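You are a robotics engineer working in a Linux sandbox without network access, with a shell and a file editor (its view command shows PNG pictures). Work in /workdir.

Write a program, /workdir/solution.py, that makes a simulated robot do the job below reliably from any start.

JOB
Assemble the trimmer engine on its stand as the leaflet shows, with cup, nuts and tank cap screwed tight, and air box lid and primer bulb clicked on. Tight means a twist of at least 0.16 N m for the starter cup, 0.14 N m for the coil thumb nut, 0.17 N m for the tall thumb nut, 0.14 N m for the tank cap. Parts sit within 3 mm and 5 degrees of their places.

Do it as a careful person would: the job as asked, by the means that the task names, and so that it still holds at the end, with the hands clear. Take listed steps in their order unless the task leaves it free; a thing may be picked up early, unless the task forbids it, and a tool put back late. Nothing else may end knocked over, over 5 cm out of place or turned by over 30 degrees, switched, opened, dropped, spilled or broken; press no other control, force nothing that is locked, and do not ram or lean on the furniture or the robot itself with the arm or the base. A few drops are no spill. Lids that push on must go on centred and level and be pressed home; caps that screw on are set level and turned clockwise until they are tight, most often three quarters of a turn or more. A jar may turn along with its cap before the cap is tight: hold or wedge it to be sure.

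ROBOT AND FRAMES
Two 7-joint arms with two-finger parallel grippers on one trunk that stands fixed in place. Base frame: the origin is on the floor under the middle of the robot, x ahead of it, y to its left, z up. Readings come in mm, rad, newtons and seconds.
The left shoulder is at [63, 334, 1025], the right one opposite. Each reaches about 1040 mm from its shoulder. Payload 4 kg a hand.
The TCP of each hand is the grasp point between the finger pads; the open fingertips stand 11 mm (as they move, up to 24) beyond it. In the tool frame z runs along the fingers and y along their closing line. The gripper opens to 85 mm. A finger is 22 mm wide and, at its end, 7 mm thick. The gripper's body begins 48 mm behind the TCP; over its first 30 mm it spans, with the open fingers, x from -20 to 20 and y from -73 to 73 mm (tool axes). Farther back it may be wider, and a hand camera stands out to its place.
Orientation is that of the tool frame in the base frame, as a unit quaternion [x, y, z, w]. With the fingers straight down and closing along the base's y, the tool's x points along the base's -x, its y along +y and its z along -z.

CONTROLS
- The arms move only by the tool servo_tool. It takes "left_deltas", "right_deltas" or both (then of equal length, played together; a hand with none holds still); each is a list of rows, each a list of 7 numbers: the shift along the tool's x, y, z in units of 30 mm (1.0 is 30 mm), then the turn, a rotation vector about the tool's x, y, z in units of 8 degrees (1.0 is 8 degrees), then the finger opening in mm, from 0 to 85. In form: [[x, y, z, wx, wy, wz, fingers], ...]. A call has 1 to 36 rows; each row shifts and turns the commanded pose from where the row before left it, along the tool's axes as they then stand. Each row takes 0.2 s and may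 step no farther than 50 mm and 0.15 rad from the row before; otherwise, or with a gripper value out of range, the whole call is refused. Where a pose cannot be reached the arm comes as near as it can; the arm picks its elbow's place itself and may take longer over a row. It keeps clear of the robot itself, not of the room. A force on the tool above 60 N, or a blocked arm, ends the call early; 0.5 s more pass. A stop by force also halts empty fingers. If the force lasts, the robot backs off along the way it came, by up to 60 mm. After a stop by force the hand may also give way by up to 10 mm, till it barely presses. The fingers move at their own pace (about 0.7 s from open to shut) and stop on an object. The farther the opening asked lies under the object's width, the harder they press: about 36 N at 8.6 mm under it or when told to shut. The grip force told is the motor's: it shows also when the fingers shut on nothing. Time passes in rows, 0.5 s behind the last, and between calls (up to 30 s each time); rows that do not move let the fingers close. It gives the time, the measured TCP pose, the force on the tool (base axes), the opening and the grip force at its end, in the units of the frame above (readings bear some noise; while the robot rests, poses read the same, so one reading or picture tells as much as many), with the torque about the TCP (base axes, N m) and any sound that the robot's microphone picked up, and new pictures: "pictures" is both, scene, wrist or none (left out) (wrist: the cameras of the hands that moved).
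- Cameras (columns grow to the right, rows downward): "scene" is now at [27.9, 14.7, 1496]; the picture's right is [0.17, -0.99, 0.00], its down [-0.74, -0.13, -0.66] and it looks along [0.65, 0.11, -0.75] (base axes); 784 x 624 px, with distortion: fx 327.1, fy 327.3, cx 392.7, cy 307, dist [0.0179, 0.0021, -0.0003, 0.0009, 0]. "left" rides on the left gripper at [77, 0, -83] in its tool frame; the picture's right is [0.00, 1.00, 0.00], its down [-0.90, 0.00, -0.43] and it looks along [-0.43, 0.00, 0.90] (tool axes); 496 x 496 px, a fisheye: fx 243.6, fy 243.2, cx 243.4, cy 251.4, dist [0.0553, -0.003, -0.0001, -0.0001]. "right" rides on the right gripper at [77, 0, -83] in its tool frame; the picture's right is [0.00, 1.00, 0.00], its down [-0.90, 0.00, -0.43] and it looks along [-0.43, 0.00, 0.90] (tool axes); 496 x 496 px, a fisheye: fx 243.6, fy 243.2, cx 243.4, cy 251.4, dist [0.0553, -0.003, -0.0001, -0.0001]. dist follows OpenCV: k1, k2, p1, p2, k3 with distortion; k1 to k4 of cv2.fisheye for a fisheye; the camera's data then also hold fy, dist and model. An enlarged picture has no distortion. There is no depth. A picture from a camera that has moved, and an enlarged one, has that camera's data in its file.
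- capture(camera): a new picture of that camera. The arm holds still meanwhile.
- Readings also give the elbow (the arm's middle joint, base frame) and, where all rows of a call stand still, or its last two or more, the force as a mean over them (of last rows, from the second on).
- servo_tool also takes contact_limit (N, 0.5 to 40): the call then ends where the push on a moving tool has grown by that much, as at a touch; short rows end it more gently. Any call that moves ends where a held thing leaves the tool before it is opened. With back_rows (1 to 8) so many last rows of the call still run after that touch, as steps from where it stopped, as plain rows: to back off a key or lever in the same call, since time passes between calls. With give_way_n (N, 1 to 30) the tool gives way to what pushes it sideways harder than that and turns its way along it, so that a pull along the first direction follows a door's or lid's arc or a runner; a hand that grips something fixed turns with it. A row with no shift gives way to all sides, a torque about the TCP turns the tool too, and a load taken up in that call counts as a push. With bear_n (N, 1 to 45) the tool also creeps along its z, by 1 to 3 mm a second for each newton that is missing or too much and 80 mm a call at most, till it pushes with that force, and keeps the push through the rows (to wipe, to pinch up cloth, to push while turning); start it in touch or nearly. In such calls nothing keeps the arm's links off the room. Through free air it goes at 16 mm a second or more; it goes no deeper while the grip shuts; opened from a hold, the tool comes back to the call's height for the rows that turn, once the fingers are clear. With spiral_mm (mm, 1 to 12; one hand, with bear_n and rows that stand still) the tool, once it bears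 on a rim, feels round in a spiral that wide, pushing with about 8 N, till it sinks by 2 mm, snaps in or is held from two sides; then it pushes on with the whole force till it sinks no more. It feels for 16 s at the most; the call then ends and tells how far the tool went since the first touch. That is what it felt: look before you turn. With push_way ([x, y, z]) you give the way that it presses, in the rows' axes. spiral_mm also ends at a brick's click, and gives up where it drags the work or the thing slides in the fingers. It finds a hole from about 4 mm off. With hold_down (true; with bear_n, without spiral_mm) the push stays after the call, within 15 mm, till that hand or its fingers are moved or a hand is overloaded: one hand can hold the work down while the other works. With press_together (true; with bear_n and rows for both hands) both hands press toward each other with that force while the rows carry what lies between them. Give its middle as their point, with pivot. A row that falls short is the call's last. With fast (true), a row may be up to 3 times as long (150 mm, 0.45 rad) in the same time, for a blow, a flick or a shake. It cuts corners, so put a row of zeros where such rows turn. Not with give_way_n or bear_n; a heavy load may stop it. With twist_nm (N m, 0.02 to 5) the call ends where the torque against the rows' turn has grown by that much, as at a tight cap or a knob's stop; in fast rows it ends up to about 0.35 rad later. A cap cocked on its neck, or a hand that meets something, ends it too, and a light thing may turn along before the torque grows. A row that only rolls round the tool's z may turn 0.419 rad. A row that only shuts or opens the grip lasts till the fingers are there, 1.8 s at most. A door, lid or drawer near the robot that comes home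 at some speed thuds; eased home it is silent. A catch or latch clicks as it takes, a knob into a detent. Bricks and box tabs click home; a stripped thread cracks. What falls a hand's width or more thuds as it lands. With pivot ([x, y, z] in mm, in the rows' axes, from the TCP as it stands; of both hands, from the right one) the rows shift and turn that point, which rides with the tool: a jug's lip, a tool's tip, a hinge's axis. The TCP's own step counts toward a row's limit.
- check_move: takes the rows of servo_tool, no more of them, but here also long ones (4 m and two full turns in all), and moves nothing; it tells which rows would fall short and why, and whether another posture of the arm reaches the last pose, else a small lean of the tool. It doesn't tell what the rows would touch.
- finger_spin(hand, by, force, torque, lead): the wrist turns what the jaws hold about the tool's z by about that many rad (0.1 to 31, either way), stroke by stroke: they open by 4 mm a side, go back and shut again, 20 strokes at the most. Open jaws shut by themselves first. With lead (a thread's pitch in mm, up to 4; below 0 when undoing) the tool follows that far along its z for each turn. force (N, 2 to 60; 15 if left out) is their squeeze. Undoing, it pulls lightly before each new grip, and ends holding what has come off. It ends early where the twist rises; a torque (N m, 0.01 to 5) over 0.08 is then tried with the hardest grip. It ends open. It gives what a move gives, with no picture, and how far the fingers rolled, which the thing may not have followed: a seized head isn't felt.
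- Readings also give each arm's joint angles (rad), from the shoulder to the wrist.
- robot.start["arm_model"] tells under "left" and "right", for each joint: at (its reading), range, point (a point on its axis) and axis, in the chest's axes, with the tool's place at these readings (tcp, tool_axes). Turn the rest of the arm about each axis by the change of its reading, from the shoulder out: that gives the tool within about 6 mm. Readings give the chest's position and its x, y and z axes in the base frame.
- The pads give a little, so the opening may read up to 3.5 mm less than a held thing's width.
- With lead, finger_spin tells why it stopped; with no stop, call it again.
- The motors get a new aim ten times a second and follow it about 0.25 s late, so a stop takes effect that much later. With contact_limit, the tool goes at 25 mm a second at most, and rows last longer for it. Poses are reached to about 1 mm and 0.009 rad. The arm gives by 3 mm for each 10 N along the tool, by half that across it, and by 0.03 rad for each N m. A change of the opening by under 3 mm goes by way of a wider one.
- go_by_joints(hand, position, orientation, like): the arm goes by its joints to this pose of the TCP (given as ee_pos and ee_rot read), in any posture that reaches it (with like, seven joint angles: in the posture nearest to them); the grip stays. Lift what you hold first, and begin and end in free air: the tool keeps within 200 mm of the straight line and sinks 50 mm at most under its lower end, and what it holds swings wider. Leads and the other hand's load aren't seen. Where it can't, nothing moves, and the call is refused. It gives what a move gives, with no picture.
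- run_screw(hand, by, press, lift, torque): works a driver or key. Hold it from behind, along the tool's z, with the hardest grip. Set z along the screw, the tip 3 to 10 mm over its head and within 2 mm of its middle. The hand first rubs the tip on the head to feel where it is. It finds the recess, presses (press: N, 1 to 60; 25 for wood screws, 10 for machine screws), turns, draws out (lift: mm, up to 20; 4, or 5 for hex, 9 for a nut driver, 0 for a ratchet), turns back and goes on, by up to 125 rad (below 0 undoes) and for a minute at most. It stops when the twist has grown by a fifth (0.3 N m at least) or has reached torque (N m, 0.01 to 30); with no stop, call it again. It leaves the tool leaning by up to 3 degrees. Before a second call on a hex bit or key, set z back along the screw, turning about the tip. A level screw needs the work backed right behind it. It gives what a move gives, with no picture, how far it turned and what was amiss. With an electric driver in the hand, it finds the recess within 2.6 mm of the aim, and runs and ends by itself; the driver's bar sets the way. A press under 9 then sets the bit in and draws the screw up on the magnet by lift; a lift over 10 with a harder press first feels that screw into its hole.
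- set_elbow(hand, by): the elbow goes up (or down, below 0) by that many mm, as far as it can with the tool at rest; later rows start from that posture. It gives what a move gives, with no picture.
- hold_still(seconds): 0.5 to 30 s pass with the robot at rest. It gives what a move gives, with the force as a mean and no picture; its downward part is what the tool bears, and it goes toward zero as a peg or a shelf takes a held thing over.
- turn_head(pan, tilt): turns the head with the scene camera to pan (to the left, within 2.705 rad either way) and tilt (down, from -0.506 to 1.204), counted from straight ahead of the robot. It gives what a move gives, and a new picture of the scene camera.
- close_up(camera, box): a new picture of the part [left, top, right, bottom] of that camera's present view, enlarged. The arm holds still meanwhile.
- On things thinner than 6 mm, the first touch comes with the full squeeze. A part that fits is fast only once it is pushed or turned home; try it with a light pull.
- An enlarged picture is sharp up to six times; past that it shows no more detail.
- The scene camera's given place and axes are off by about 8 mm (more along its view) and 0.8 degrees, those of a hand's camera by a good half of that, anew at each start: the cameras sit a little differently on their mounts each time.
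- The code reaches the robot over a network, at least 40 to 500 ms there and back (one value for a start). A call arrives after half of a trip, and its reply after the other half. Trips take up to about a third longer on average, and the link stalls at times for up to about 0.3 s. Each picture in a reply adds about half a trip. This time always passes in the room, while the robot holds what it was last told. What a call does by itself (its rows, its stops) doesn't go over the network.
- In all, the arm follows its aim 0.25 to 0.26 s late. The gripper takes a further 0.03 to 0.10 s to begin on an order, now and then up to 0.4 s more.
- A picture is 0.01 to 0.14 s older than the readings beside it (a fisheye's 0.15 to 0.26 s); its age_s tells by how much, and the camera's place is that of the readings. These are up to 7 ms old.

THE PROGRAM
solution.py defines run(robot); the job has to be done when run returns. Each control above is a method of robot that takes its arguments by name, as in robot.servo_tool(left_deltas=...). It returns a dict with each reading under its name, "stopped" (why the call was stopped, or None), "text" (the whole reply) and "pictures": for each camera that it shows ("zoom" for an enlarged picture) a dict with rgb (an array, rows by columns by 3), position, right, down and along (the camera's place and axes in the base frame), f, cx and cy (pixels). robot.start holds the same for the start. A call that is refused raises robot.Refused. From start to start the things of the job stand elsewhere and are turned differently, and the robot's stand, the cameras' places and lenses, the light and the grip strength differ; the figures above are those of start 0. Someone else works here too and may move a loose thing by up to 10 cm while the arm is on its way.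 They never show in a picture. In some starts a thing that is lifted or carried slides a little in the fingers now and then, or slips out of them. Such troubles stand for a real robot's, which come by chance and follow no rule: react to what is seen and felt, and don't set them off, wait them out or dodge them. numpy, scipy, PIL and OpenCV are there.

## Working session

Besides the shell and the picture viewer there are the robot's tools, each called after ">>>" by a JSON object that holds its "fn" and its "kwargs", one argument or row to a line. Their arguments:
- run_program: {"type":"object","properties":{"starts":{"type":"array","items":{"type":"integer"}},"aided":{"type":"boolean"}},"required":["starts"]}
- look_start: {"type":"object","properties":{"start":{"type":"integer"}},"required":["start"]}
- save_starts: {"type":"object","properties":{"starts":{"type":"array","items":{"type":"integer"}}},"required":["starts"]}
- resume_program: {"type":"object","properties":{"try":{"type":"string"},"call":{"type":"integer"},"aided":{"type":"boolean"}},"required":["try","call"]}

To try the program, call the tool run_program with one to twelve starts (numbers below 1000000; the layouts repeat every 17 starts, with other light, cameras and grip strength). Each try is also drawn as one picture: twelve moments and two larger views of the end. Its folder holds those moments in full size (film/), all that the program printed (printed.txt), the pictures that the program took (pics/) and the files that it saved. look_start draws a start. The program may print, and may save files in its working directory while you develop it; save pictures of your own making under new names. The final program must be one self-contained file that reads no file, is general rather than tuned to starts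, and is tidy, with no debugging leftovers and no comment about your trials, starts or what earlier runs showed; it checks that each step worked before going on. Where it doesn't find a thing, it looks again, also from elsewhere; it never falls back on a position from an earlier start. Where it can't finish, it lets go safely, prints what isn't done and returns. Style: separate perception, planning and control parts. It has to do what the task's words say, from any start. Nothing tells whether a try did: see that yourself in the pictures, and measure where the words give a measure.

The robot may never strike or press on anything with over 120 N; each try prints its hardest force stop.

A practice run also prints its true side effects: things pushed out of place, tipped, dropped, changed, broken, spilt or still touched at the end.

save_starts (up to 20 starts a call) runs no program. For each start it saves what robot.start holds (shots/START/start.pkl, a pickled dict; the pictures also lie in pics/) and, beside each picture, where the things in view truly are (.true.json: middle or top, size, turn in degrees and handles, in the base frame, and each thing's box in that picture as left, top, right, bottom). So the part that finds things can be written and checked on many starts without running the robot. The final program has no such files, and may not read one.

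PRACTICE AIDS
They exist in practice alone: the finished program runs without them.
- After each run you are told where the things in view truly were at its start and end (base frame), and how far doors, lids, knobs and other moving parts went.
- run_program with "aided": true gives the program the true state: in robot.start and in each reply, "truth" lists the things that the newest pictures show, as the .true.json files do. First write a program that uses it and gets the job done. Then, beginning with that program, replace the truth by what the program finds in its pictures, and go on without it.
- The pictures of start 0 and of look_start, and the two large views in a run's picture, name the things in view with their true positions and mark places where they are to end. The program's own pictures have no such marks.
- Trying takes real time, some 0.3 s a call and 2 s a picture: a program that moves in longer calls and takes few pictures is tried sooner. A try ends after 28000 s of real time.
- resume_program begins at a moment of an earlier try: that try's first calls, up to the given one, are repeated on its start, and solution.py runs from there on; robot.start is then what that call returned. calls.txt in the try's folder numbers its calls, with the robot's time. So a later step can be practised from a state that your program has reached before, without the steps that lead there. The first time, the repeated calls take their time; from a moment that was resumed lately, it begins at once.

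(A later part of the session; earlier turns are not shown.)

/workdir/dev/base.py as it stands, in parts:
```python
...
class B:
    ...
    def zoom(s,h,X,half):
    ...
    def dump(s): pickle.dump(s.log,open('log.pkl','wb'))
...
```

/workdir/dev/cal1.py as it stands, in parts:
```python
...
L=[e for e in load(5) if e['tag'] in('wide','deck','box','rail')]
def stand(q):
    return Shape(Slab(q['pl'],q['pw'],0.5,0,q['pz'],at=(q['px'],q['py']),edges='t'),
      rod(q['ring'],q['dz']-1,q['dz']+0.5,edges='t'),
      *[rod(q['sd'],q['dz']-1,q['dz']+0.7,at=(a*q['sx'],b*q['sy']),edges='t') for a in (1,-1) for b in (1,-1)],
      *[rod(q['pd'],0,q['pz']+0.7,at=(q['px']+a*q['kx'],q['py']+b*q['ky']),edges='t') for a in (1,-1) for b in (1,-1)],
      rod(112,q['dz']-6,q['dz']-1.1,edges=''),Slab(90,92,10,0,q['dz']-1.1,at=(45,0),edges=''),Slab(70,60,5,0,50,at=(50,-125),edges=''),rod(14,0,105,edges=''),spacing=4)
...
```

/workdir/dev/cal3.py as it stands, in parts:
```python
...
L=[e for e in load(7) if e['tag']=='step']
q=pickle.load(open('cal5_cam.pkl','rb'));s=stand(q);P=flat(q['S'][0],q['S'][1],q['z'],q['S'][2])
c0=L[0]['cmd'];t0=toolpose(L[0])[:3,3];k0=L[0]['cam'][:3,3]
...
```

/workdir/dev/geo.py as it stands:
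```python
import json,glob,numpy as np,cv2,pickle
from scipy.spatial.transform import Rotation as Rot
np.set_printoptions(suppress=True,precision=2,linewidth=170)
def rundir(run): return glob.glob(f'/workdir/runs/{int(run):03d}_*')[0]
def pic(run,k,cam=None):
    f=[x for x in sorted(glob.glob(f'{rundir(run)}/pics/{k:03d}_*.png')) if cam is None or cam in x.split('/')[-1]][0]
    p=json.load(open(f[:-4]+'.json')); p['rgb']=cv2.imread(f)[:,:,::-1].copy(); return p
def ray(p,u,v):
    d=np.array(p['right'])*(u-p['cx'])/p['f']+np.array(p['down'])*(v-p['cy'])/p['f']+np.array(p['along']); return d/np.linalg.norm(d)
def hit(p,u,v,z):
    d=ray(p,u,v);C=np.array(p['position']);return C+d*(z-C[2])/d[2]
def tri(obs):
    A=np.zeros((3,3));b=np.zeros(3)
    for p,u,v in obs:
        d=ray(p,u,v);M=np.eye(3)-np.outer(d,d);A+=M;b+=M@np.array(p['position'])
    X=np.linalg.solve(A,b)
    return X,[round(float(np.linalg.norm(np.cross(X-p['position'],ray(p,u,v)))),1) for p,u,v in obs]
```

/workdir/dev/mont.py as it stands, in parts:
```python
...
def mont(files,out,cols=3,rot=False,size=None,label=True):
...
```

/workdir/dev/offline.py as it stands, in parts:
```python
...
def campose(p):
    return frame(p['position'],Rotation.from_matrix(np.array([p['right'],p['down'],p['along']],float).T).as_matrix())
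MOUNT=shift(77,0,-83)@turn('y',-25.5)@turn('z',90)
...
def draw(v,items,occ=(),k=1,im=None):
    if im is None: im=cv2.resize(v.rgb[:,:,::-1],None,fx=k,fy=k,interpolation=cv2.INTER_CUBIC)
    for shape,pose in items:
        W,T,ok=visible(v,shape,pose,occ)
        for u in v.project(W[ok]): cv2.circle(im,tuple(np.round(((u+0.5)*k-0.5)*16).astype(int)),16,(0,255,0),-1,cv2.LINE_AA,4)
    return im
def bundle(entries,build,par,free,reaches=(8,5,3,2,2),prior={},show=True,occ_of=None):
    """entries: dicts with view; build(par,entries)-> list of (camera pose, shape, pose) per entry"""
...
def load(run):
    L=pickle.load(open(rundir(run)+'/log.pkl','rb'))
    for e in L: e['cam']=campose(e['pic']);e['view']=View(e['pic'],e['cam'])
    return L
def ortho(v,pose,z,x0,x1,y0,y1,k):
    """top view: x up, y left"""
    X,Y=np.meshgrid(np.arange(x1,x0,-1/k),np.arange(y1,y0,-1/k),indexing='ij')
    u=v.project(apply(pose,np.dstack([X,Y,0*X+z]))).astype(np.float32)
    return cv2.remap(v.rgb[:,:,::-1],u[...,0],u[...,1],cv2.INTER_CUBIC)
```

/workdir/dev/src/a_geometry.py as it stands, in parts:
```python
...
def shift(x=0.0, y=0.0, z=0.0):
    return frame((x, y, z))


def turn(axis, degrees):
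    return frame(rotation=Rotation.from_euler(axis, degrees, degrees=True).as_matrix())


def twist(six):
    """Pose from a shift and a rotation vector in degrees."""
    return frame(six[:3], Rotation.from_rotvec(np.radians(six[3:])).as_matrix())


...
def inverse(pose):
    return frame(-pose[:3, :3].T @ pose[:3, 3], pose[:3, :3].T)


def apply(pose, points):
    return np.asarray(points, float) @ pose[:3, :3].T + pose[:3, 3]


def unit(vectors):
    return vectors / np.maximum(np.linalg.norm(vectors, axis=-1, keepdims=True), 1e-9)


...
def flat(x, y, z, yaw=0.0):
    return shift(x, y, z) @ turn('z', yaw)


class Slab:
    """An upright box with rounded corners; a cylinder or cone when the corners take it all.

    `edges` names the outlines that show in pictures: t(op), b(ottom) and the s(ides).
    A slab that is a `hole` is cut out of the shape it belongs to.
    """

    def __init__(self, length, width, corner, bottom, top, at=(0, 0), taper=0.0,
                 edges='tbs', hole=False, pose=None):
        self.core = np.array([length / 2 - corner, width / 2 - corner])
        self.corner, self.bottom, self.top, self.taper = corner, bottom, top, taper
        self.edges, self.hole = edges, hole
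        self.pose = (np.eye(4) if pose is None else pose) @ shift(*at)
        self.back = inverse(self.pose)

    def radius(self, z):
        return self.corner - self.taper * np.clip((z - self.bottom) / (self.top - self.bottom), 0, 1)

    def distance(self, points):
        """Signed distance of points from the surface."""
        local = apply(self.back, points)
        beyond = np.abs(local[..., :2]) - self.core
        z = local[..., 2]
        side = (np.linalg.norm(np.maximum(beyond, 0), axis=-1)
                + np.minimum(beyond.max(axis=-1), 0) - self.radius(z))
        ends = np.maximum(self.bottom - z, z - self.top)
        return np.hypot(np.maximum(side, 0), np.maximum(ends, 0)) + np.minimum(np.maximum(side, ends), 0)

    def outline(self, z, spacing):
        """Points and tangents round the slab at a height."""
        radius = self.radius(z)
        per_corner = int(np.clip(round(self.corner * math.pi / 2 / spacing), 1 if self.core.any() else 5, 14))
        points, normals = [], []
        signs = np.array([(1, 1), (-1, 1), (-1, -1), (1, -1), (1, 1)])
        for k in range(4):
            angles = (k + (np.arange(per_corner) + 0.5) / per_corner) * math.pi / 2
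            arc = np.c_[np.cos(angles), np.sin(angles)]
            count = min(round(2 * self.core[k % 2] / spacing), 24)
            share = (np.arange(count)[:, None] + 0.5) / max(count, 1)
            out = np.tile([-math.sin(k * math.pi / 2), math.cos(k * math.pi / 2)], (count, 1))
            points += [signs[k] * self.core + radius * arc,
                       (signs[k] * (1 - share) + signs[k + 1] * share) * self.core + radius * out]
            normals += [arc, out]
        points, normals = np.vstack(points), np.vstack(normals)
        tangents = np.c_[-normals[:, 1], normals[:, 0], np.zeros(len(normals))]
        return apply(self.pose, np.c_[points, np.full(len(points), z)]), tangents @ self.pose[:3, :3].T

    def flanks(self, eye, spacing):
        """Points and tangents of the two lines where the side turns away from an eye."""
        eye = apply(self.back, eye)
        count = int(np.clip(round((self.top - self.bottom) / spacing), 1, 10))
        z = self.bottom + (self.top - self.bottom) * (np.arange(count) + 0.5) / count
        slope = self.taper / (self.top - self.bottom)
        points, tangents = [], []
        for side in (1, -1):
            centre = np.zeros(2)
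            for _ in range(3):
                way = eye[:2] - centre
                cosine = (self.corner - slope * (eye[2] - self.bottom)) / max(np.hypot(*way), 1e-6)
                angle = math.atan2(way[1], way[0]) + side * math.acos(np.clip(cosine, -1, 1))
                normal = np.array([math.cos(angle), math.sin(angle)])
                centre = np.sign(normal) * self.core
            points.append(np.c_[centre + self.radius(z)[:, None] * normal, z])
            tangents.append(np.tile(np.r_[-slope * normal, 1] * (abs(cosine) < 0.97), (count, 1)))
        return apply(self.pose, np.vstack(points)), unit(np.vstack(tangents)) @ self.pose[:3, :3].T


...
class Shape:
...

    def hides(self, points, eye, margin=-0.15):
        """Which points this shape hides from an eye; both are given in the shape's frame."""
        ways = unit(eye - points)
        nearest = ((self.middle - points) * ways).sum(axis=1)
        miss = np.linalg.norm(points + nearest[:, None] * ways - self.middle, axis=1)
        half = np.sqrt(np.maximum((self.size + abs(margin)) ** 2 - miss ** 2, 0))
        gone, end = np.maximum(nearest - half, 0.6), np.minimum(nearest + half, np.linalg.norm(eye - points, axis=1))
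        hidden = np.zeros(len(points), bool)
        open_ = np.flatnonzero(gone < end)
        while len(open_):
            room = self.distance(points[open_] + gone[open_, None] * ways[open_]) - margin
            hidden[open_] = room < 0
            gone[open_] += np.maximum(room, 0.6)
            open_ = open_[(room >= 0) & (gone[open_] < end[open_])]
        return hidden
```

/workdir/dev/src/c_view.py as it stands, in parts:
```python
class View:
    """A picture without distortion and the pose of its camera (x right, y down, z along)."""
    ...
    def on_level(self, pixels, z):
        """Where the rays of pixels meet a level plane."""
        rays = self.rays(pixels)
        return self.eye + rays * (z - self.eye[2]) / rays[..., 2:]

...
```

View /workdir/dev/m.png

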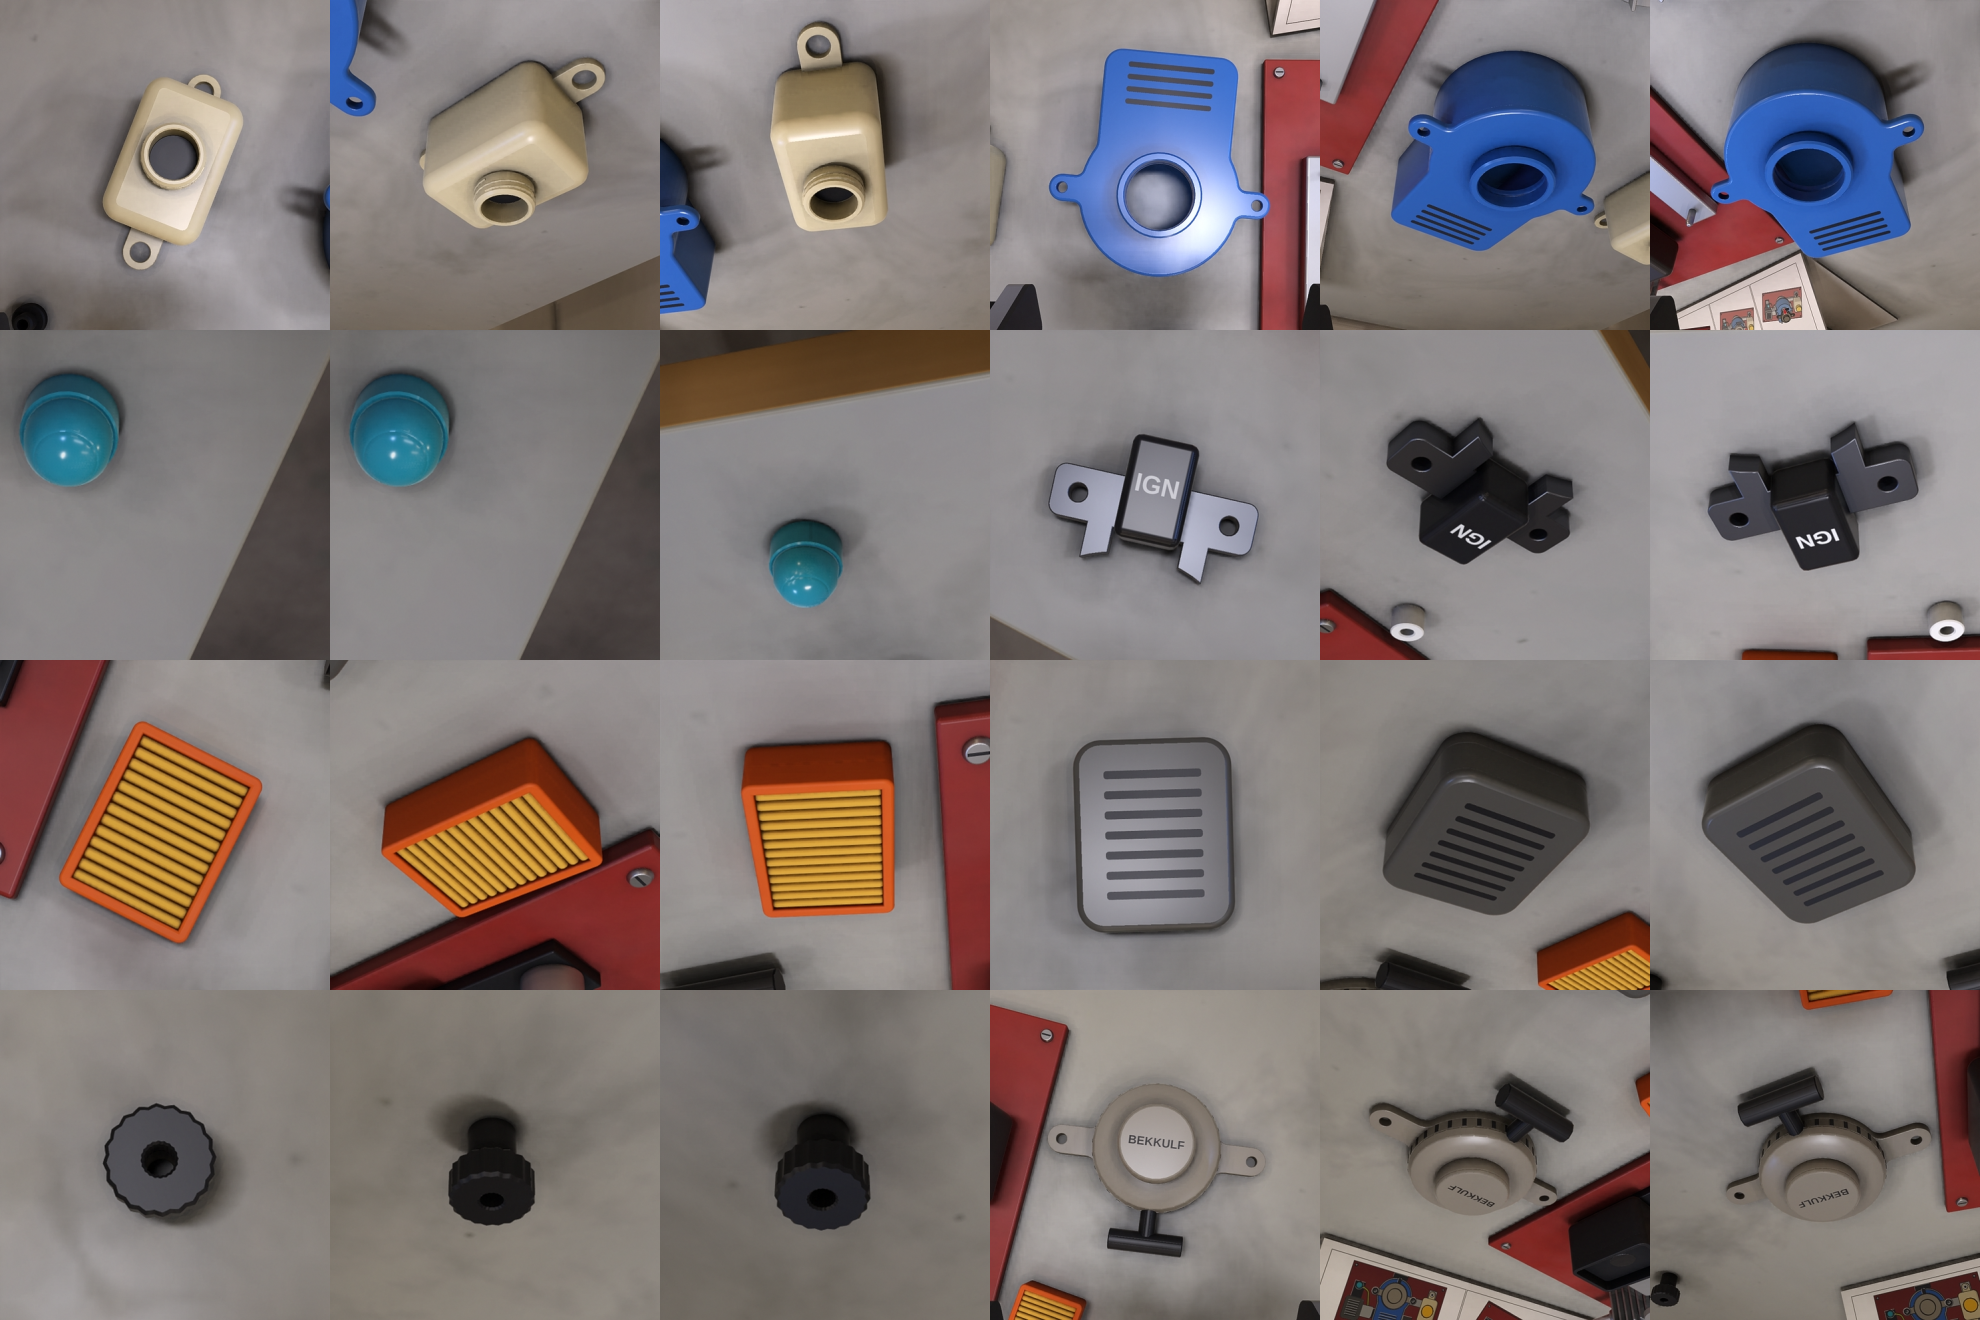

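```bash
cd /workdir/dev; python3 - <<'E'
import json,collections
S=collections.defaultdict(set)
for s in range(17):
    for t in json.load(open(f'/workdir/shots/{s}/pics/000_scene.true.json'))['things']: S[t['name']].add(tuple(t['size']))
print(dict(S))
E
cat > data0.py <<'E'
from offline import *
def run6():
    tags=['nut']*5+['spacer']*4+['cup']*5+['flywheel']*5+['mount']*5+['cap']*5
    out=[]
    for t,f in zip(tags,sorted(glob.glob(rundir(6)+'/pics/*zoom.png'))):
        p=json.load(open(f[:-4]+'.json'));p['rgb']=cv2.imread(f)[:,:,::-1].copy()
        cam=campose(p);T=cam@inverse(MOUNT)
        out.append(dict(tag=t,hand='left',pic=p,cam=cam,view=View(p,cam),read={'left_ee_pos':T[:3,3],'left_ee_rot':Rotation.from_matrix(T[:3,:3]).as_quat(),'left_finger_gap':85}))
    return out
ALL=load(5)[1:]+run6()+load(8)+load(9)
def of(*tags): return [e for e in ALL if e['tag'] in tags]
E
cat > cal4.py <<'E'
from data0 import *
src=open('cal1.py').read()
exec(src[src.index('def stand'):src.index('base=')])
q=pickle.load(open('cal5_cam.pkl','rb'))
q.update(z=740,SR=q['S'],zr=740.0)
L=of('wide','deck')
def build(q,E):
    s=stand(q)
    return [(e['cam']@twist(q[e['hand']]),s,flat(*q['S'][:2],q['z'],q['S'][2]) if e['hand']=='left' else flat(*q['SR'][:2],q['zr'],q['SR'][2])) for e in E]
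q=bundle(L,build,q,list(q),(4,2,2),prior=dict(left=[4,4,4,.6,.6,.6],right=[4,4,4,.6,.6,.6]))
print({k:np.round(v,2).tolist() for k,v in q.items()})
pickle.dump(q,open('cal_a.pkl','wb'))
for e in ALL: e['view'].pose=e['cam']@twist(q[e['hand']])
ims=[]
for tag,x,y,yaw,z,r in (('coil',540,-74,15,7,45),('tank',753,500,-8,52,75),('cover',770,343,-5,55,95),('starter',782,-135,8,6,85),('flywheel',601,340,19,16,50),('lid',629,-199,15,20,42)):
    im=ortho(of(tag)[0]['view'],flat(x,y,740,yaw),z,-r,r,-r,r,240/r)
    for t in range(-90,91,10):
        u=int(240-t*240/r)
        cv2.line(im,(u,0),(u,479),(0,255,0) if t else (0,0,255),1) if t%50==0 else (cv2.line(im,(u,234),(u,246),(0,255,0),1))
        cv2.line(im,(0,u),(479,u),(0,255,0) if t else (0,0,255),1) if t%50==0 else (cv2.line(im,(234,u),(246,u),(0,255,0),1))
    ims.append(im[:480,:480])
mont(ims,'m.png',3)
E
time python3 cal4.py
```

```text
{'finned flywheel': {(88.0, 88.0, 29.0)}, 'coil spacer': {(14.0, 14.0, 10.0)}, 'ignition coil': {(70.0, 43.0, 19.0)}, 'fan cover': {(145.0, 147.0, 63.0)}, 'pull starter': {(147.0, 111.0, 32.0)}, 'pleated filter': {(42.0, 54.0, 18.0)}, 'tank mount': {(21.0, 21.0, 19.0)}, 'fuel tank': {(56.0, 130.0, 66.0)}, 'starter cup': {(36.0, 36.0, 16.0)}, 'coil thumb nut': {(20.0, 20.0, 22.0)}, 'tall thumb nut': {(24.0, 24.0, 25.0)}, 'air box lid': {(56.0, 68.0, 20.0)}}
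n 5358 median|r| 0.297 p80 0.67
{'pl': 234.76, 'pw': 319.79, 'pz': 7.46, 'px': 47.47, 'py': 5.13, 'ring': 37.85, 'dz': 60.2, 'sd': 7.58, 'sx': 21.16, 'sy': 30.84, 'pd': 6.83, 'kx': 107.19, 'ky': 149.86, 'S': [693.92, 100.2, 0.21], 'z': 739.7, 'left': [-3.35, 3.25, 5.89, -0.19, 0.0, -0.04], 'right': [1.98, -1.38, 1.26, -0.09, -0.01, -0.04], 'SR': [694.92, 100.41, 0.17], 'zr': 739.91}
real	0m15.976s
user	0m15.151s
sys	0m1.045s
```

View /workdir/dev/m.png

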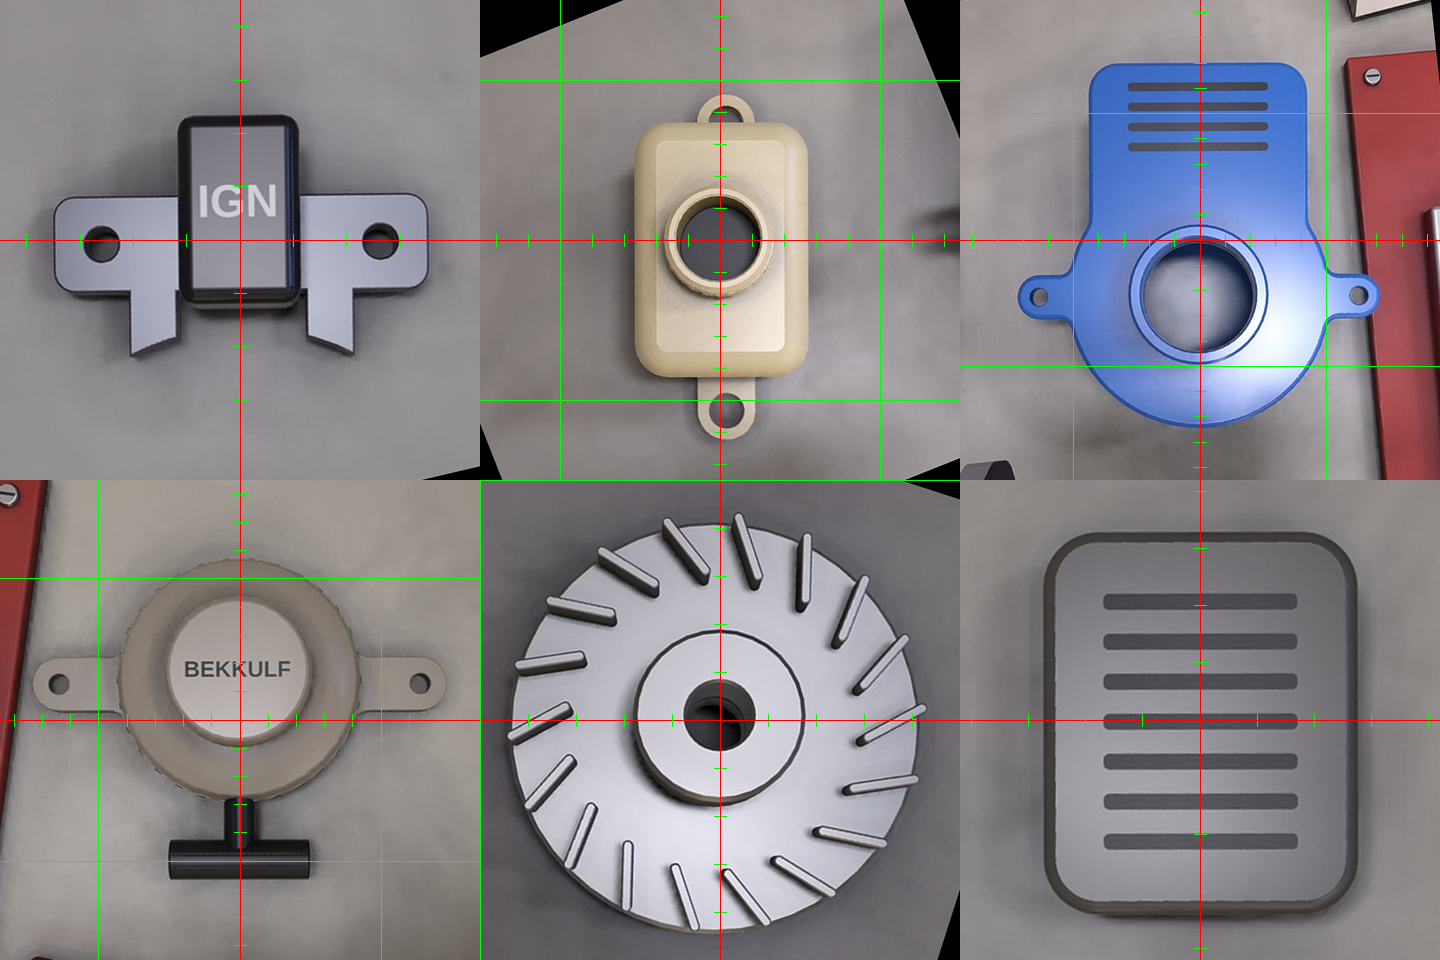

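```bash
cd /workdir/dev; python3 - <<'E'
s=open('src/a_geometry.py').read()
a=s.index('class Slab:');b=s.index("    def hides(self")
new='''class Slab:
    """An upright box with rounded corners; a cylinder or cone when the corners take it all.

    `edges` names the outlines that show in pictures: t(op), b(ottom) and the s(ides).
    `soft` is the radius of the bottom and the top edge. A `hole` is cut out of its shape.
    """

    def __init__(self, length, width, corner, bottom, top, at=(0, 0), taper=0.0, soft=(0.0, 0.0),
                 edges='tbs', hole=False, pose=None):
        self.core = np.array([length / 2 - corner, width / 2 - corner])
        self.corner, self.bottom, self.top, self.taper = corner, bottom, top, taper
        self.soft, self.edges, self.hole = soft, edges, hole
        self.pose = shift(*at) @ (np.eye(4) if pose is None else pose)
        self.back = inverse(self.pose)

    def radius(self, z):
        return self.corner - self.taper * np.clip((z - self.bottom) / (self.top - self.bottom), 0, 1)

    def distance(self, points):
        """Signed distance of points from the surface."""
        local = apply(self.back, points)
        beyond = np.abs(local[..., :2]) - self.core
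        z = local[..., 2]
        under, over = self.bottom + self.soft[0] - z, z - self.top + self.soft[1]
        soft, ends = np.where(under > over, *self.soft), np.maximum(under, over)
        side = (np.linalg.norm(np.maximum(beyond, 0), axis=-1)
                + np.minimum(beyond.max(axis=-1), 0) - self.radius(z) + soft)
        return np.hypot(np.maximum(side, 0), np.maximum(ends, 0)) + np.minimum(np.maximum(side, ends), 0) - soft

    def outline(self, z, spacing):
        """Points and outward normals round the slab at a height."""
        least = 5 if not self.core.any() else 1 if self.corner > 1.6 else 0
        per_corner = int(np.clip(round(self.corner * math.pi / 2 / spacing), least, 14))
        centres, angles = [], []
        signs = np.array([(1, 1), (-1, 1), (-1, -1), (1, -1), (1, 1)])
        for k in range(4):
            count = min(round(2 * self.core[k % 2] / spacing), 24)
            share = np.r_[np.zeros(per_corner), (np.arange(count) + 0.5) / max(count, 1)][:, None]
            centres.append((signs[k] * (1 - share) + signs[k + 1] * share) * self.core)
            angles.append(k + np.r_[(np.arange(per_corner) + 0.5) / max(per_corner, 1), np.ones(count)])
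        angles = np.concatenate(angles) * math.pi / 2
        normals = np.c_[np.cos(angles), np.sin(angles), np.zeros(len(angles))]
        points = np.c_[np.vstack(centres), np.full(len(angles), z)] + self.radius(z) * normals
        return apply(self.pose, points), normals @ self.pose[:3, :3].T

    def flanks(self, eye, spacing):
        """Points and tangents of the two lines where the side turns away from an eye."""
        eye = apply(self.back, eye)
        low, high = self.bottom + self.soft[0], self.top - self.soft[1]
        count = int(np.clip(round((high - low) / spacing), 1, 10))
        z = low + (high - low) * (np.arange(count) + 0.5) / count
        slope = self.taper / (self.top - self.bottom)
        points, tangents = [], []
        for side in (1, -1):
            centre = np.zeros(2)
            for _ in range(3):
                way = eye[:2] - centre
                cosine = (self.corner - slope * (eye[2] - self.bottom)) / max(math.hypot(*way), 1e-6)
                angle = math.atan2(way[1], way[0]) + side * math.acos(max(-1, min(cosine, 1)))
                normal = np.array([math.cos(angle), math.sin(angle)])
                centre = np.sign(normal) * self.core
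            points.append(np.c_[centre + self.radius(z)[:, None] * normal, z])
            tangents.append(np.tile(np.r_[-slope * normal, 1] * (abs(cosine) < 0.8), (count, 1)))
        return apply(self.pose, np.vstack(points)), unit(np.vstack(tangents)) @ self.pose[:3, :3].T


def rod(diameter, bottom, top, **options):
    return Slab(diameter, diameter, diameter / 2, bottom, top, **options)


def bore(diameter, bottom, top, **options):
    return rod(diameter, bottom, top, **{'edges': 'tb', 'hole': True, **options})


def mark(length, width, corner, z, **options):
    """A flat marking on a level face."""
    return Slab(length, width, corner, z - 0.1, z + 0.1, edges='t', **options)


class Shape:
    """A solid made of slabs, with the edges by which it is seen."""

    def __init__(self, *slabs, spacing=2.5):
        self.slabs, self.spacing = slabs, spacing
        self.solids = [s for s in slabs if not s.hole]
        self.holes = [s for s in slabs if s.hole]
        rims = [np.zeros((0, 11))]
        for slab in slabs:
            for name, z, soft, way in (('b', slab.bottom, slab.soft[0], -1), ('t', slab.top, slab.soft[1], 1)):
                if name in slab.edges:
                    points, normals = slab.outline(z, spacing)
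                    axes = np.tile(way * slab.pose[:3, 2], (len(points), 1))
                    free = self._free(slab, points - 0.3 * soft * (normals + axes))
                    rims.append(np.c_[points, normals, axes, np.full(len(points), soft), free])
        self.rims = np.vstack(rims)
        self.skin = np.vstack([s.outline(z, 6.0)[0] for s in self.solids for z in (s.bottom, s.top)])
        low, high = self.skin.min(axis=0), self.skin.max(axis=0)
        self.middle, self.height = (low + high) / 2, high[2]
        self.size = float(np.linalg.norm(self.skin - self.middle, axis=1).max())

    def _free(self, slab, points):
        """Which of a slab's edge points are not merged into other slabs."""
        others = [s for s in (self.holes if slab.hole else self.solids) if s is not slab]
        return np.all([np.ones(len(points), bool)] + [s.distance(points) > 0.05 for s in others], axis=0)

    def distance(self, points):
        distance = np.min([s.distance(points) for s in self.solids], axis=0)
        for hole in self.holes:
            distance = np.maximum(distance, 0.25 - hole.distance(points))
        return distance

    def contour(self, eye):
        """All edge points and tangents as seen from an eye, and which of them are real edges."""
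        corners, out, axes, soft, free = np.split(self.rims, [3, 6, 9, 10], axis=1)
        ways = eye - corners + soft * (out + axes)
        sideways, endways = (ways * out).sum(axis=1), (ways * axes).sum(axis=1)
        grazing = sideways * endways < 0
        angle = np.where(grazing, np.arctan2(np.abs(sideways), np.abs(endways)), math.pi / 4)[:, None]
        points = [corners + soft * ((np.cos(angle) - 1) * out + (np.sin(angle) - 1) * axes)]
        tangents = [np.cross(axes, out)]
        real = [(free[:, 0] > 0) & (grazing | (soft[:, 0] <= 1.0))]
        for slab in self.solids:
            if 's' in slab.edges:
                on, along = slab.flanks(eye, self.spacing)
                points.append(on)
                tangents.append(along)
                real.append(along.any(axis=1))
        return np.vstack(points), np.vstack(tangents), np.concatenate(real)

'''
open('src/a_geometry.py','w').write(s[:a]+new+s[b:])
E
cat > fitparts.py <<'E'
from data0 import *
C=pickle.load(open('cal_a.pkl','rb'))
Y=turn('x',90);X=turn('y',90)
M={}
M['nut']=(lambda q:Shape(rod(q['sd'],0,q['hb'],edges='bs'),rod(q['hd'],q['hb'],q['h'],soft=(.5,.5)),bore(q['bd'],0,q['h']),spacing=1.5),dict(sd=13,hb=11,hd=19.5,h=22,bd=7),(516,136,0))
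M['tall']=(M['nut'][0],dict(sd=13,hb=15,hd=23.5,h=25,bd=8),(706,-309,0))
M['spacer']=(lambda q:Shape(rod(q['d'],0,q['h'],soft=(.3,.3)),bore(q['bd'],0,q['h']),spacing=1.5),dict(d=14,h=10,bd=6),(579,146,0))
M['cup']=(lambda q:Shape(rod(q['d'],0,q['h'],soft=(.5,.5)),bore(q['id'],q['f'],q['h'],edges='t'),bore(q['bd'],0,q['f']-.1),spacing=1.5),dict(d=35.5,h=16,id=29,f=5,bd=9.5),(540,243,0))
M['flywheel']=(lambda q:Shape(rod(q['d'],0,q['t'],soft=(.5,.5)),rod(q['hd'],0,q['h'],soft=(0,.5),edges='ts'),bore(q['bd'],0,q['h'],edges='t')),dict(d=88,t=8,hd=34,h=29,bd=14.5),(601,340,0))
M['mount']=(lambda q:Shape(rod(q['d'],0,q['t'],soft=(.5,.5)),rod(q['nd'],0,q['h'],soft=(0,1.5),edges='ts'),bore(q['bd'],0,q['h']),spacing=1.5),dict(d=21,t=7,nd=12,h=19,bd=7.5),(623,445,0))
M['cap']=(lambda q:Shape(rod(q['d'],0,q['h'],soft=(.5,2.0)),spacing=1.5),dict(d=41,h=17),None)
M['bulb']=(lambda q:Shape(rod(q['d'],0,q['t'],soft=(.5,.5)),rod(q['bd'],0,q['h'],soft=(0,q['bd']/2-.01),edges='ts'),spacing=1.5),dict(d=22,t=9,bd=20,h=23),None)
M['coil']=(lambda q:Shape(Slab(q['l'],q['w'],4,0,q['t'],soft=(.3,.3)),Slab(q['bl'],q['bw'],3,0,q['h'],at=(q['bx'],0),soft=(2,2)),mark(q['bl']-4,q['bw']-4,1,q['h'],at=(q['bx'],0)),*[Slab(20,q['lw'],.1,0,q['t'],at=(-9,s*q['ly'])) for s in(1,-1)],*[bore(q['bd'],0,q['t'],at=(0,s*q['y'])) for s in (1,-1)],spacing=2),dict(l=18,w=70,t=7,bl=32,bw=21,h=22,bx=5,lw=8.5,ly=16,bd=6.5,y=26),(540.5,-74,15))
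M['filter']=(lambda q:Shape(Slab(q['l'],q['w'],3,0,q['h'],soft=(.6,.6)),mark(q['il'],q['iw'],.3,q['h'])),dict(l=54,w=42,h=18,il=48,iw=36),(660,-91,-5))
M['lid']=(lambda q:Shape(Slab(q['l'],q['w'],9,0,q['h'],soft=(.5,2.5)),mark(q['il'],q['iw'],6.5,q['h']),*[mark(q['sw'],q['sl'],1,q['h'],at=(k*q['p'],0)) for k in range(-3,4)]),dict(l=68,w=56,h=20,il=63,iw=51,sw=2.7,sl=34,p=7),(629,-199,15))
M['tank']=(lambda q:Shape(Slab(q['l'],q['w'],10,0,q['t'],soft=(3,q['r'])),rod(q['nd'],q['t']-1,q['h'],soft=(0,.8),edges='ts'),bore(q['id'],q['t']-5,q['h'],edges='t'),Slab(q['el'],q['ew'],q['ew']/2,0,q['et'],soft=(.3,.3)),*[bore(q['bd'],0,q['et'],at=(s*q['x'],0)) for s in (1,-1)]),dict(l=80,w=56,t=53,r=7,nd=31,h=66,id=25,el=130,ew=19,et=3,bd=12,x=55),(753,500,-8))
M['cover']=(lambda q:Shape(rod(q['d'],0,q['t'],soft=(.3,1.5)),Slab(q['l'],q['w'],12,0,q['t'],at=(q['l']/2,0),soft=(.3,1.5)),rod(q['cd'],q['t']-1,q['h'],soft=(0,.8),edges='ts'),bore(q['id'],0,q['h'],edges='t'),Slab(q['ew'],q['el'],q['ew']/2,q['eb'],q['t'],soft=(.3,1)),*[bore(q['bd'],q['eb'],q['t'],at=(0,s*q['y'])) for s in (1,-1)],*[mark(3,q['sl'],1.4,q['t'],at=(q['sx']+k*q['p'],0)) for k in range(4)],spacing=3.5),dict(d=103,t=55,l=93,w=87,cd=53,h=63,id=43,ew=17,el=145,eb=50,bd=7.5,y=64,sl=56,sx=60,p=8),(748.5,345,-5))
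M['starter']=(lambda q:Shape(rod(q['d'],0,q['t'],soft=(.5,4)),rod(q['cd'],5,q['h'],soft=(0,2),edges='ts'),mark(q['md'],q['md'],q['md']/2,q['h']),Slab(q['ew'],q['el'],q['ew']/2,0,q['et'],soft=(.3,.3)),*[bore(q['bd'],0,q['et'],at=(0,s*q['y'])) for s in (1,-1)],rod(q['hd'],-q['hl']/2,q['hl']/2,at=(q['hx'],0,q['hz']),pose=Y,soft=(.6,.6)),rod(q['sd'],q['hx'],-40,at=(0,0,q['hz']),pose=X,edges='s'),spacing=3),dict(d=84,t=18,cd=47,h=32,md=43,ew=19,el=147,et=4,bd=7.5,y=64,hd=13,hl=49,hx=-62,hz=9,sd=9),(795,-133,8))
def blob(e,test):
    rgb=e['view'].rgb.astype(int);m=test(rgb[...,0],rgb[...,1],rgb[...,2]);y,x=np.nonzero(m);return e['view'].on_level([x.mean(),y.mean()],751)[:2]
ims=[]
for name in sys.argv[1:]:
    f,par,pose=M[name];E=of(name)
    for e in E:e['view'].pose=e['cam']@twist(C[e['hand']])
    if name=='cap': pose=(*blob(E[0],lambda r,g,b:r-b>50),0)
    if name=='bulb': pose=(*blob(E[0],lambda r,g,b:b-r>30),0)
    def build(q,E):
        s=f(q);return [(e['cam']@twist(C[e['hand']]),s,flat(q['P'][0],q['P'][1],739.85,q['P'][2])) for e in E]
    q=dict(par,P=pose)
    q=bundle(E,build,q,['P'],(14,9,6),show=False,prior=dict(P=3))
    q=bundle(E,build,q,list(q),(10,7,5,4,3,2,2),prior={k:2 for k in q})
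    print(name,{k:np.round(v,1).tolist() for k,v in q.items()})
    ims+=[draw(e['view'],[e['item']]) for e in (E[0],E[-2])]
mont(ims,'m.png',4,size=420)
E
time python3 fitparts.py nut tall spacer cup flywheel mount cap bulb | paste - -
```

```text
n 502 median|r| 1.027 p80 1.96	nut {'sd': 12.6, 'hb': 12.8, 'hd': 19.2, 'h': 22.1, 'bd': 6.3, 'P': [515.0, 136.8, -0.0]}
n 553 median|r| 0.714 p80 1.39	tall {'sd': 13.4, 'hb': 16.2, 'hd': 23.7, 'h': 24.7, 'bd': 6.5, 'P': [705.7, -308.2, -0.0]}
n 309 median|r| 0.624 p80 1.40	spacer {'d': 14.0, 'h': 9.9, 'bd': 5.7, 'P': [578.0, 146.0, -0.0]}
n 910 median|r| 0.903 p80 1.66	cup {'d': 34.8, 'h': 16.5, 'id': 28.9, 'f': 5.7, 'bd': 9.9, 'P': [539.1, 243.3, -0.0]}
n 748 median|r| 0.651 p80 1.25	flywheel {'d': 87.6, 't': 11.3, 'hd': 33.9, 'h': 28.5, 'bd': 13.2, 'P': [599.5, 340.5, 0.0]}
n 516 median|r| 0.844 p80 1.85	mount {'d': 20.9, 't': 7.5, 'nd': 11.9, 'h': 19.3, 'bd': 6.8, 'P': [621.8, 445.2, -0.0]}
n 366 median|r| 0.640 p80 1.41	cap {'d': 40.6, 'h': 18.5, 'P': [622.7, 504.2, -0.1]}
n 404 median|r| 0.778 p80 1.40	bulb {'d': 20.9, 't': 9.0, 'bd': 19.8, 'h': 20.1, 'P': [529.1, -194.6, 0.4]}
real	0m25.214s
user	0m22.717s
sys	0m0.996s
```

View /workdir/dev/m.png

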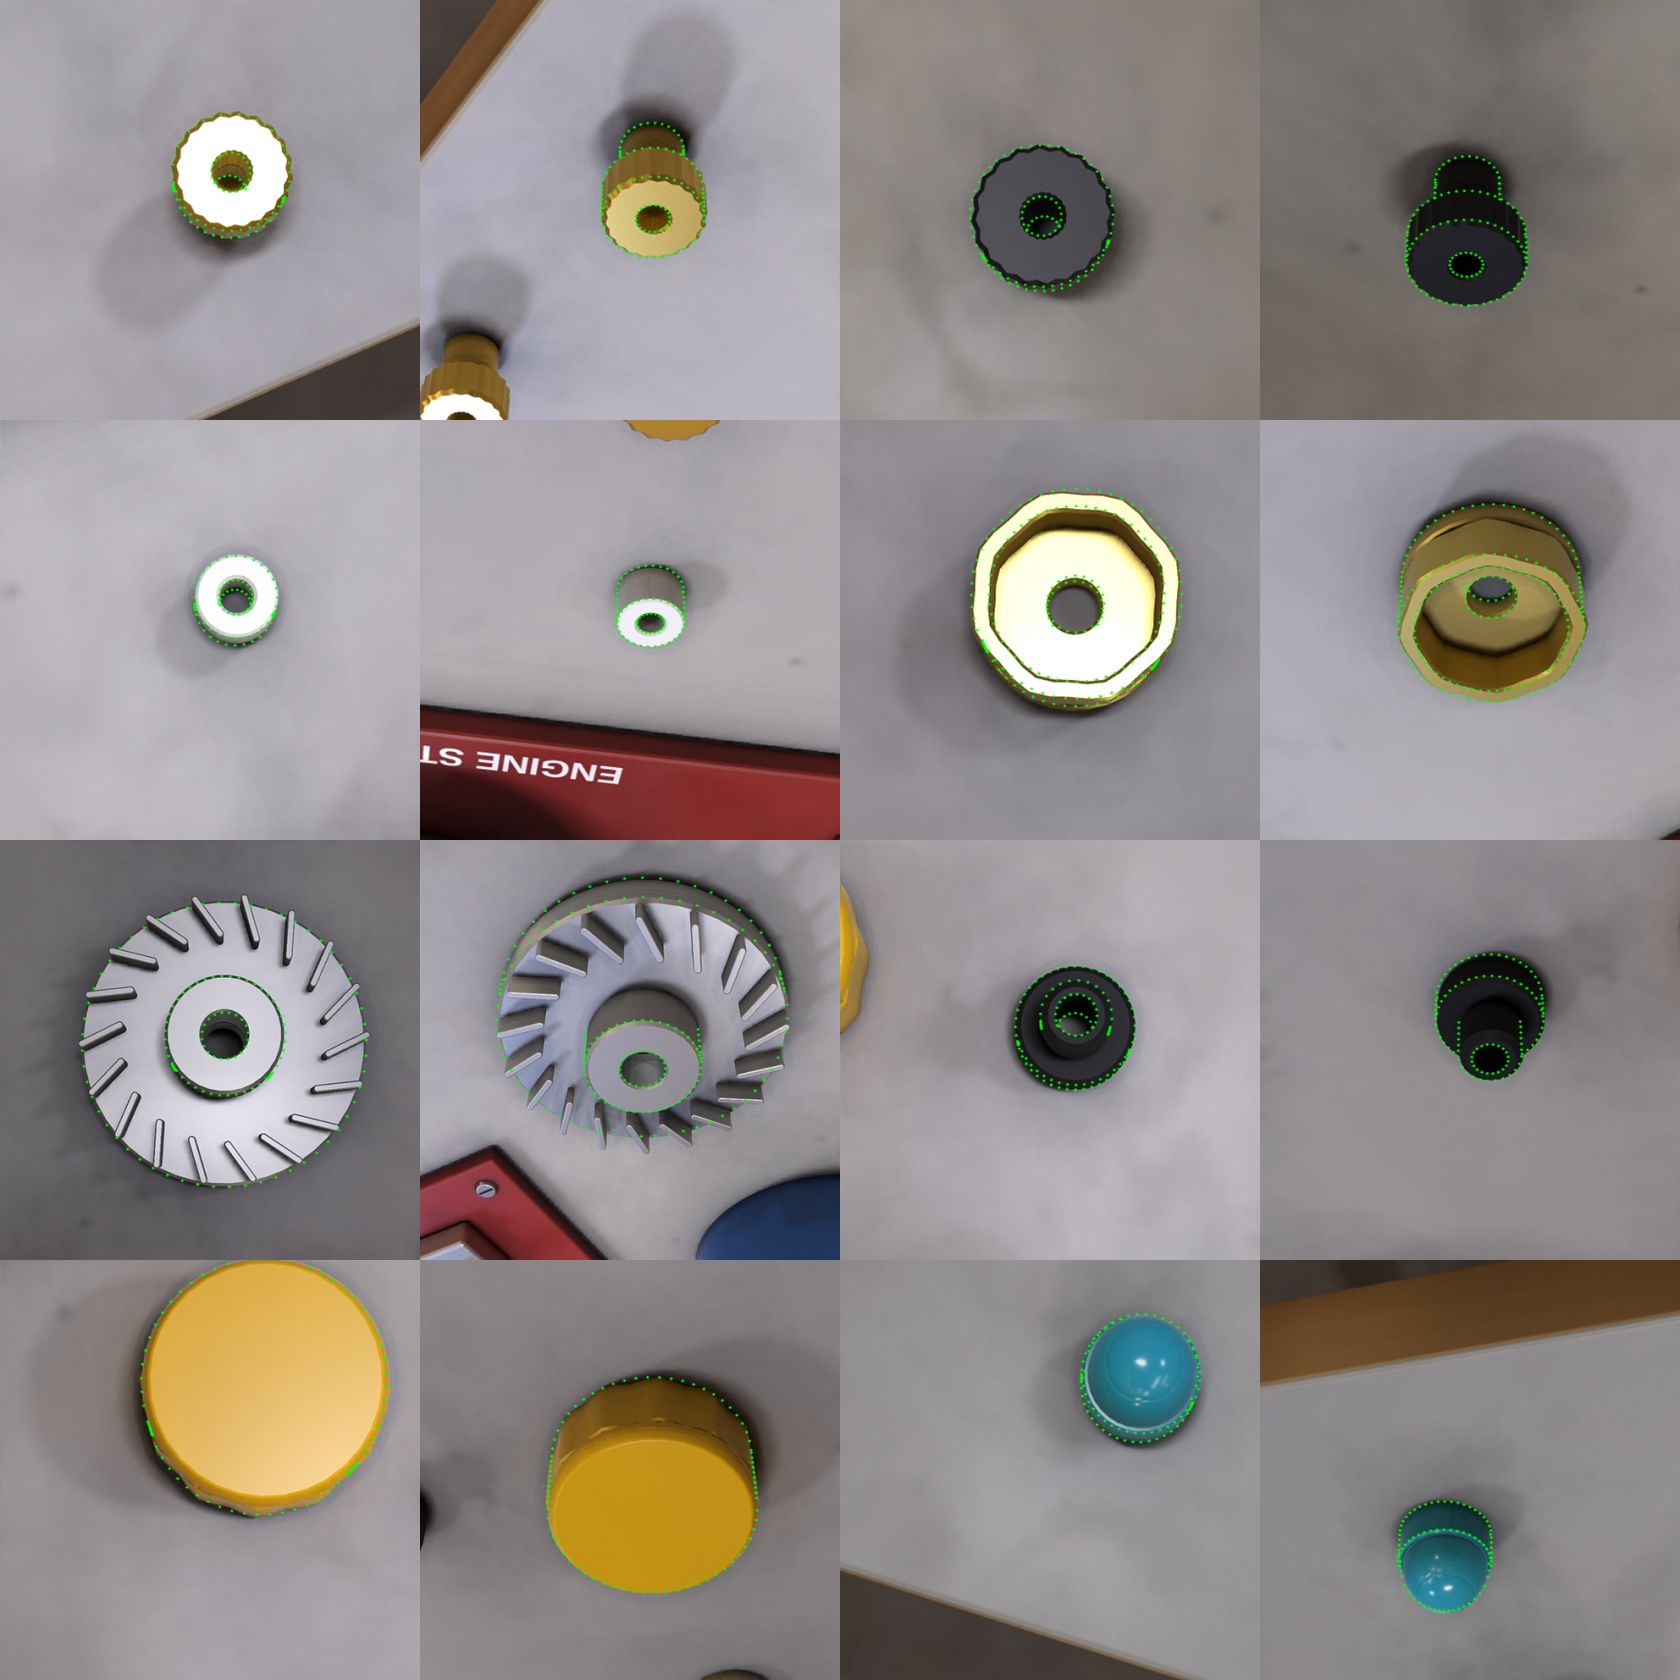

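```bash
cd /workdir/dev; time python3 fitparts.py coil filter lid tank cover starter | paste - -
```

```text
n 1279 median|r| 0.680 p80 1.44	coil {'l': 17.9, 'w': 69.3, 't': 8.6, 'bl': 33.0, 'bw': 21.6, 'h': 19.3, 'bx': 5.1, 'lw': 8.4, 'ly': 16.5, 'bd': 6.5, 'y': 25.9, 'P': [539.6, -74.2, 15.7]}
n 883 median|r| 0.365 p80 1.07	filter {'l': 54.0, 'w': 42.0, 'h': 17.9, 'il': 47.2, 'iw': 35.2, 'P': [659.9, -90.4, -5.0]}
n 873 median|r| 0.524 p80 1.48	lid {'l': 67.4, 'w': 55.2, 'h': 20.6, 'il': 62.7, 'iw': 52.2, 'sw': 2.7, 'sl': 34.0, 'p': 7.0, 'P': [628.7, -198.9, 15.1]}
n 1544 median|r| 0.441 p80 0.93	tank {'l': 81.3, 'w': 55.2, 't': 51.2, 'r': 5.6, 'nd': 25.1, 'h': 66.0, 'id': 24.8, 'el': 129.6, 'ew': 22.0, 'et': 5.3, 'bd': 13.1, 'x': 53.9, 'P': [751.3, 500.4, -7.9]}
n 2570 median|r| 0.416 p80 0.74	cover {'d': 105.7, 't': 52.9, 'l': 93.7, 'w': 87.7, 'cd': 54.2, 'h': 62.4, 'id': 44.1, 'ew': 17.9, 'el': 145.5, 'eb': 48.4, 'bd': 7.2, 'y': 63.9, 'sl': 55.6, 'sx': 59.8, 'p': 8.0, 'P': [748.0, 345.7, -4.7]}
n 1750 median|r| 0.446 p80 0.93	starter {'d': 83.6, 't': 18.4, 'cd': 44.8, 'h': 31.7, 'md': 45.0, 'ew': 18.8, 'el': 146.6, 'et': 6.0, 'bd': 7.2, 'y': 64.0, 'hd': 13.2, 'hl': 48.3, 'hx': -61.9, 'hz': 11.6, 'sd': 10.2, 'P': [795.0, -132.8, 8.1]}
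real	0m40.148s
user	0m41.389s
sys	0m0.807s
```

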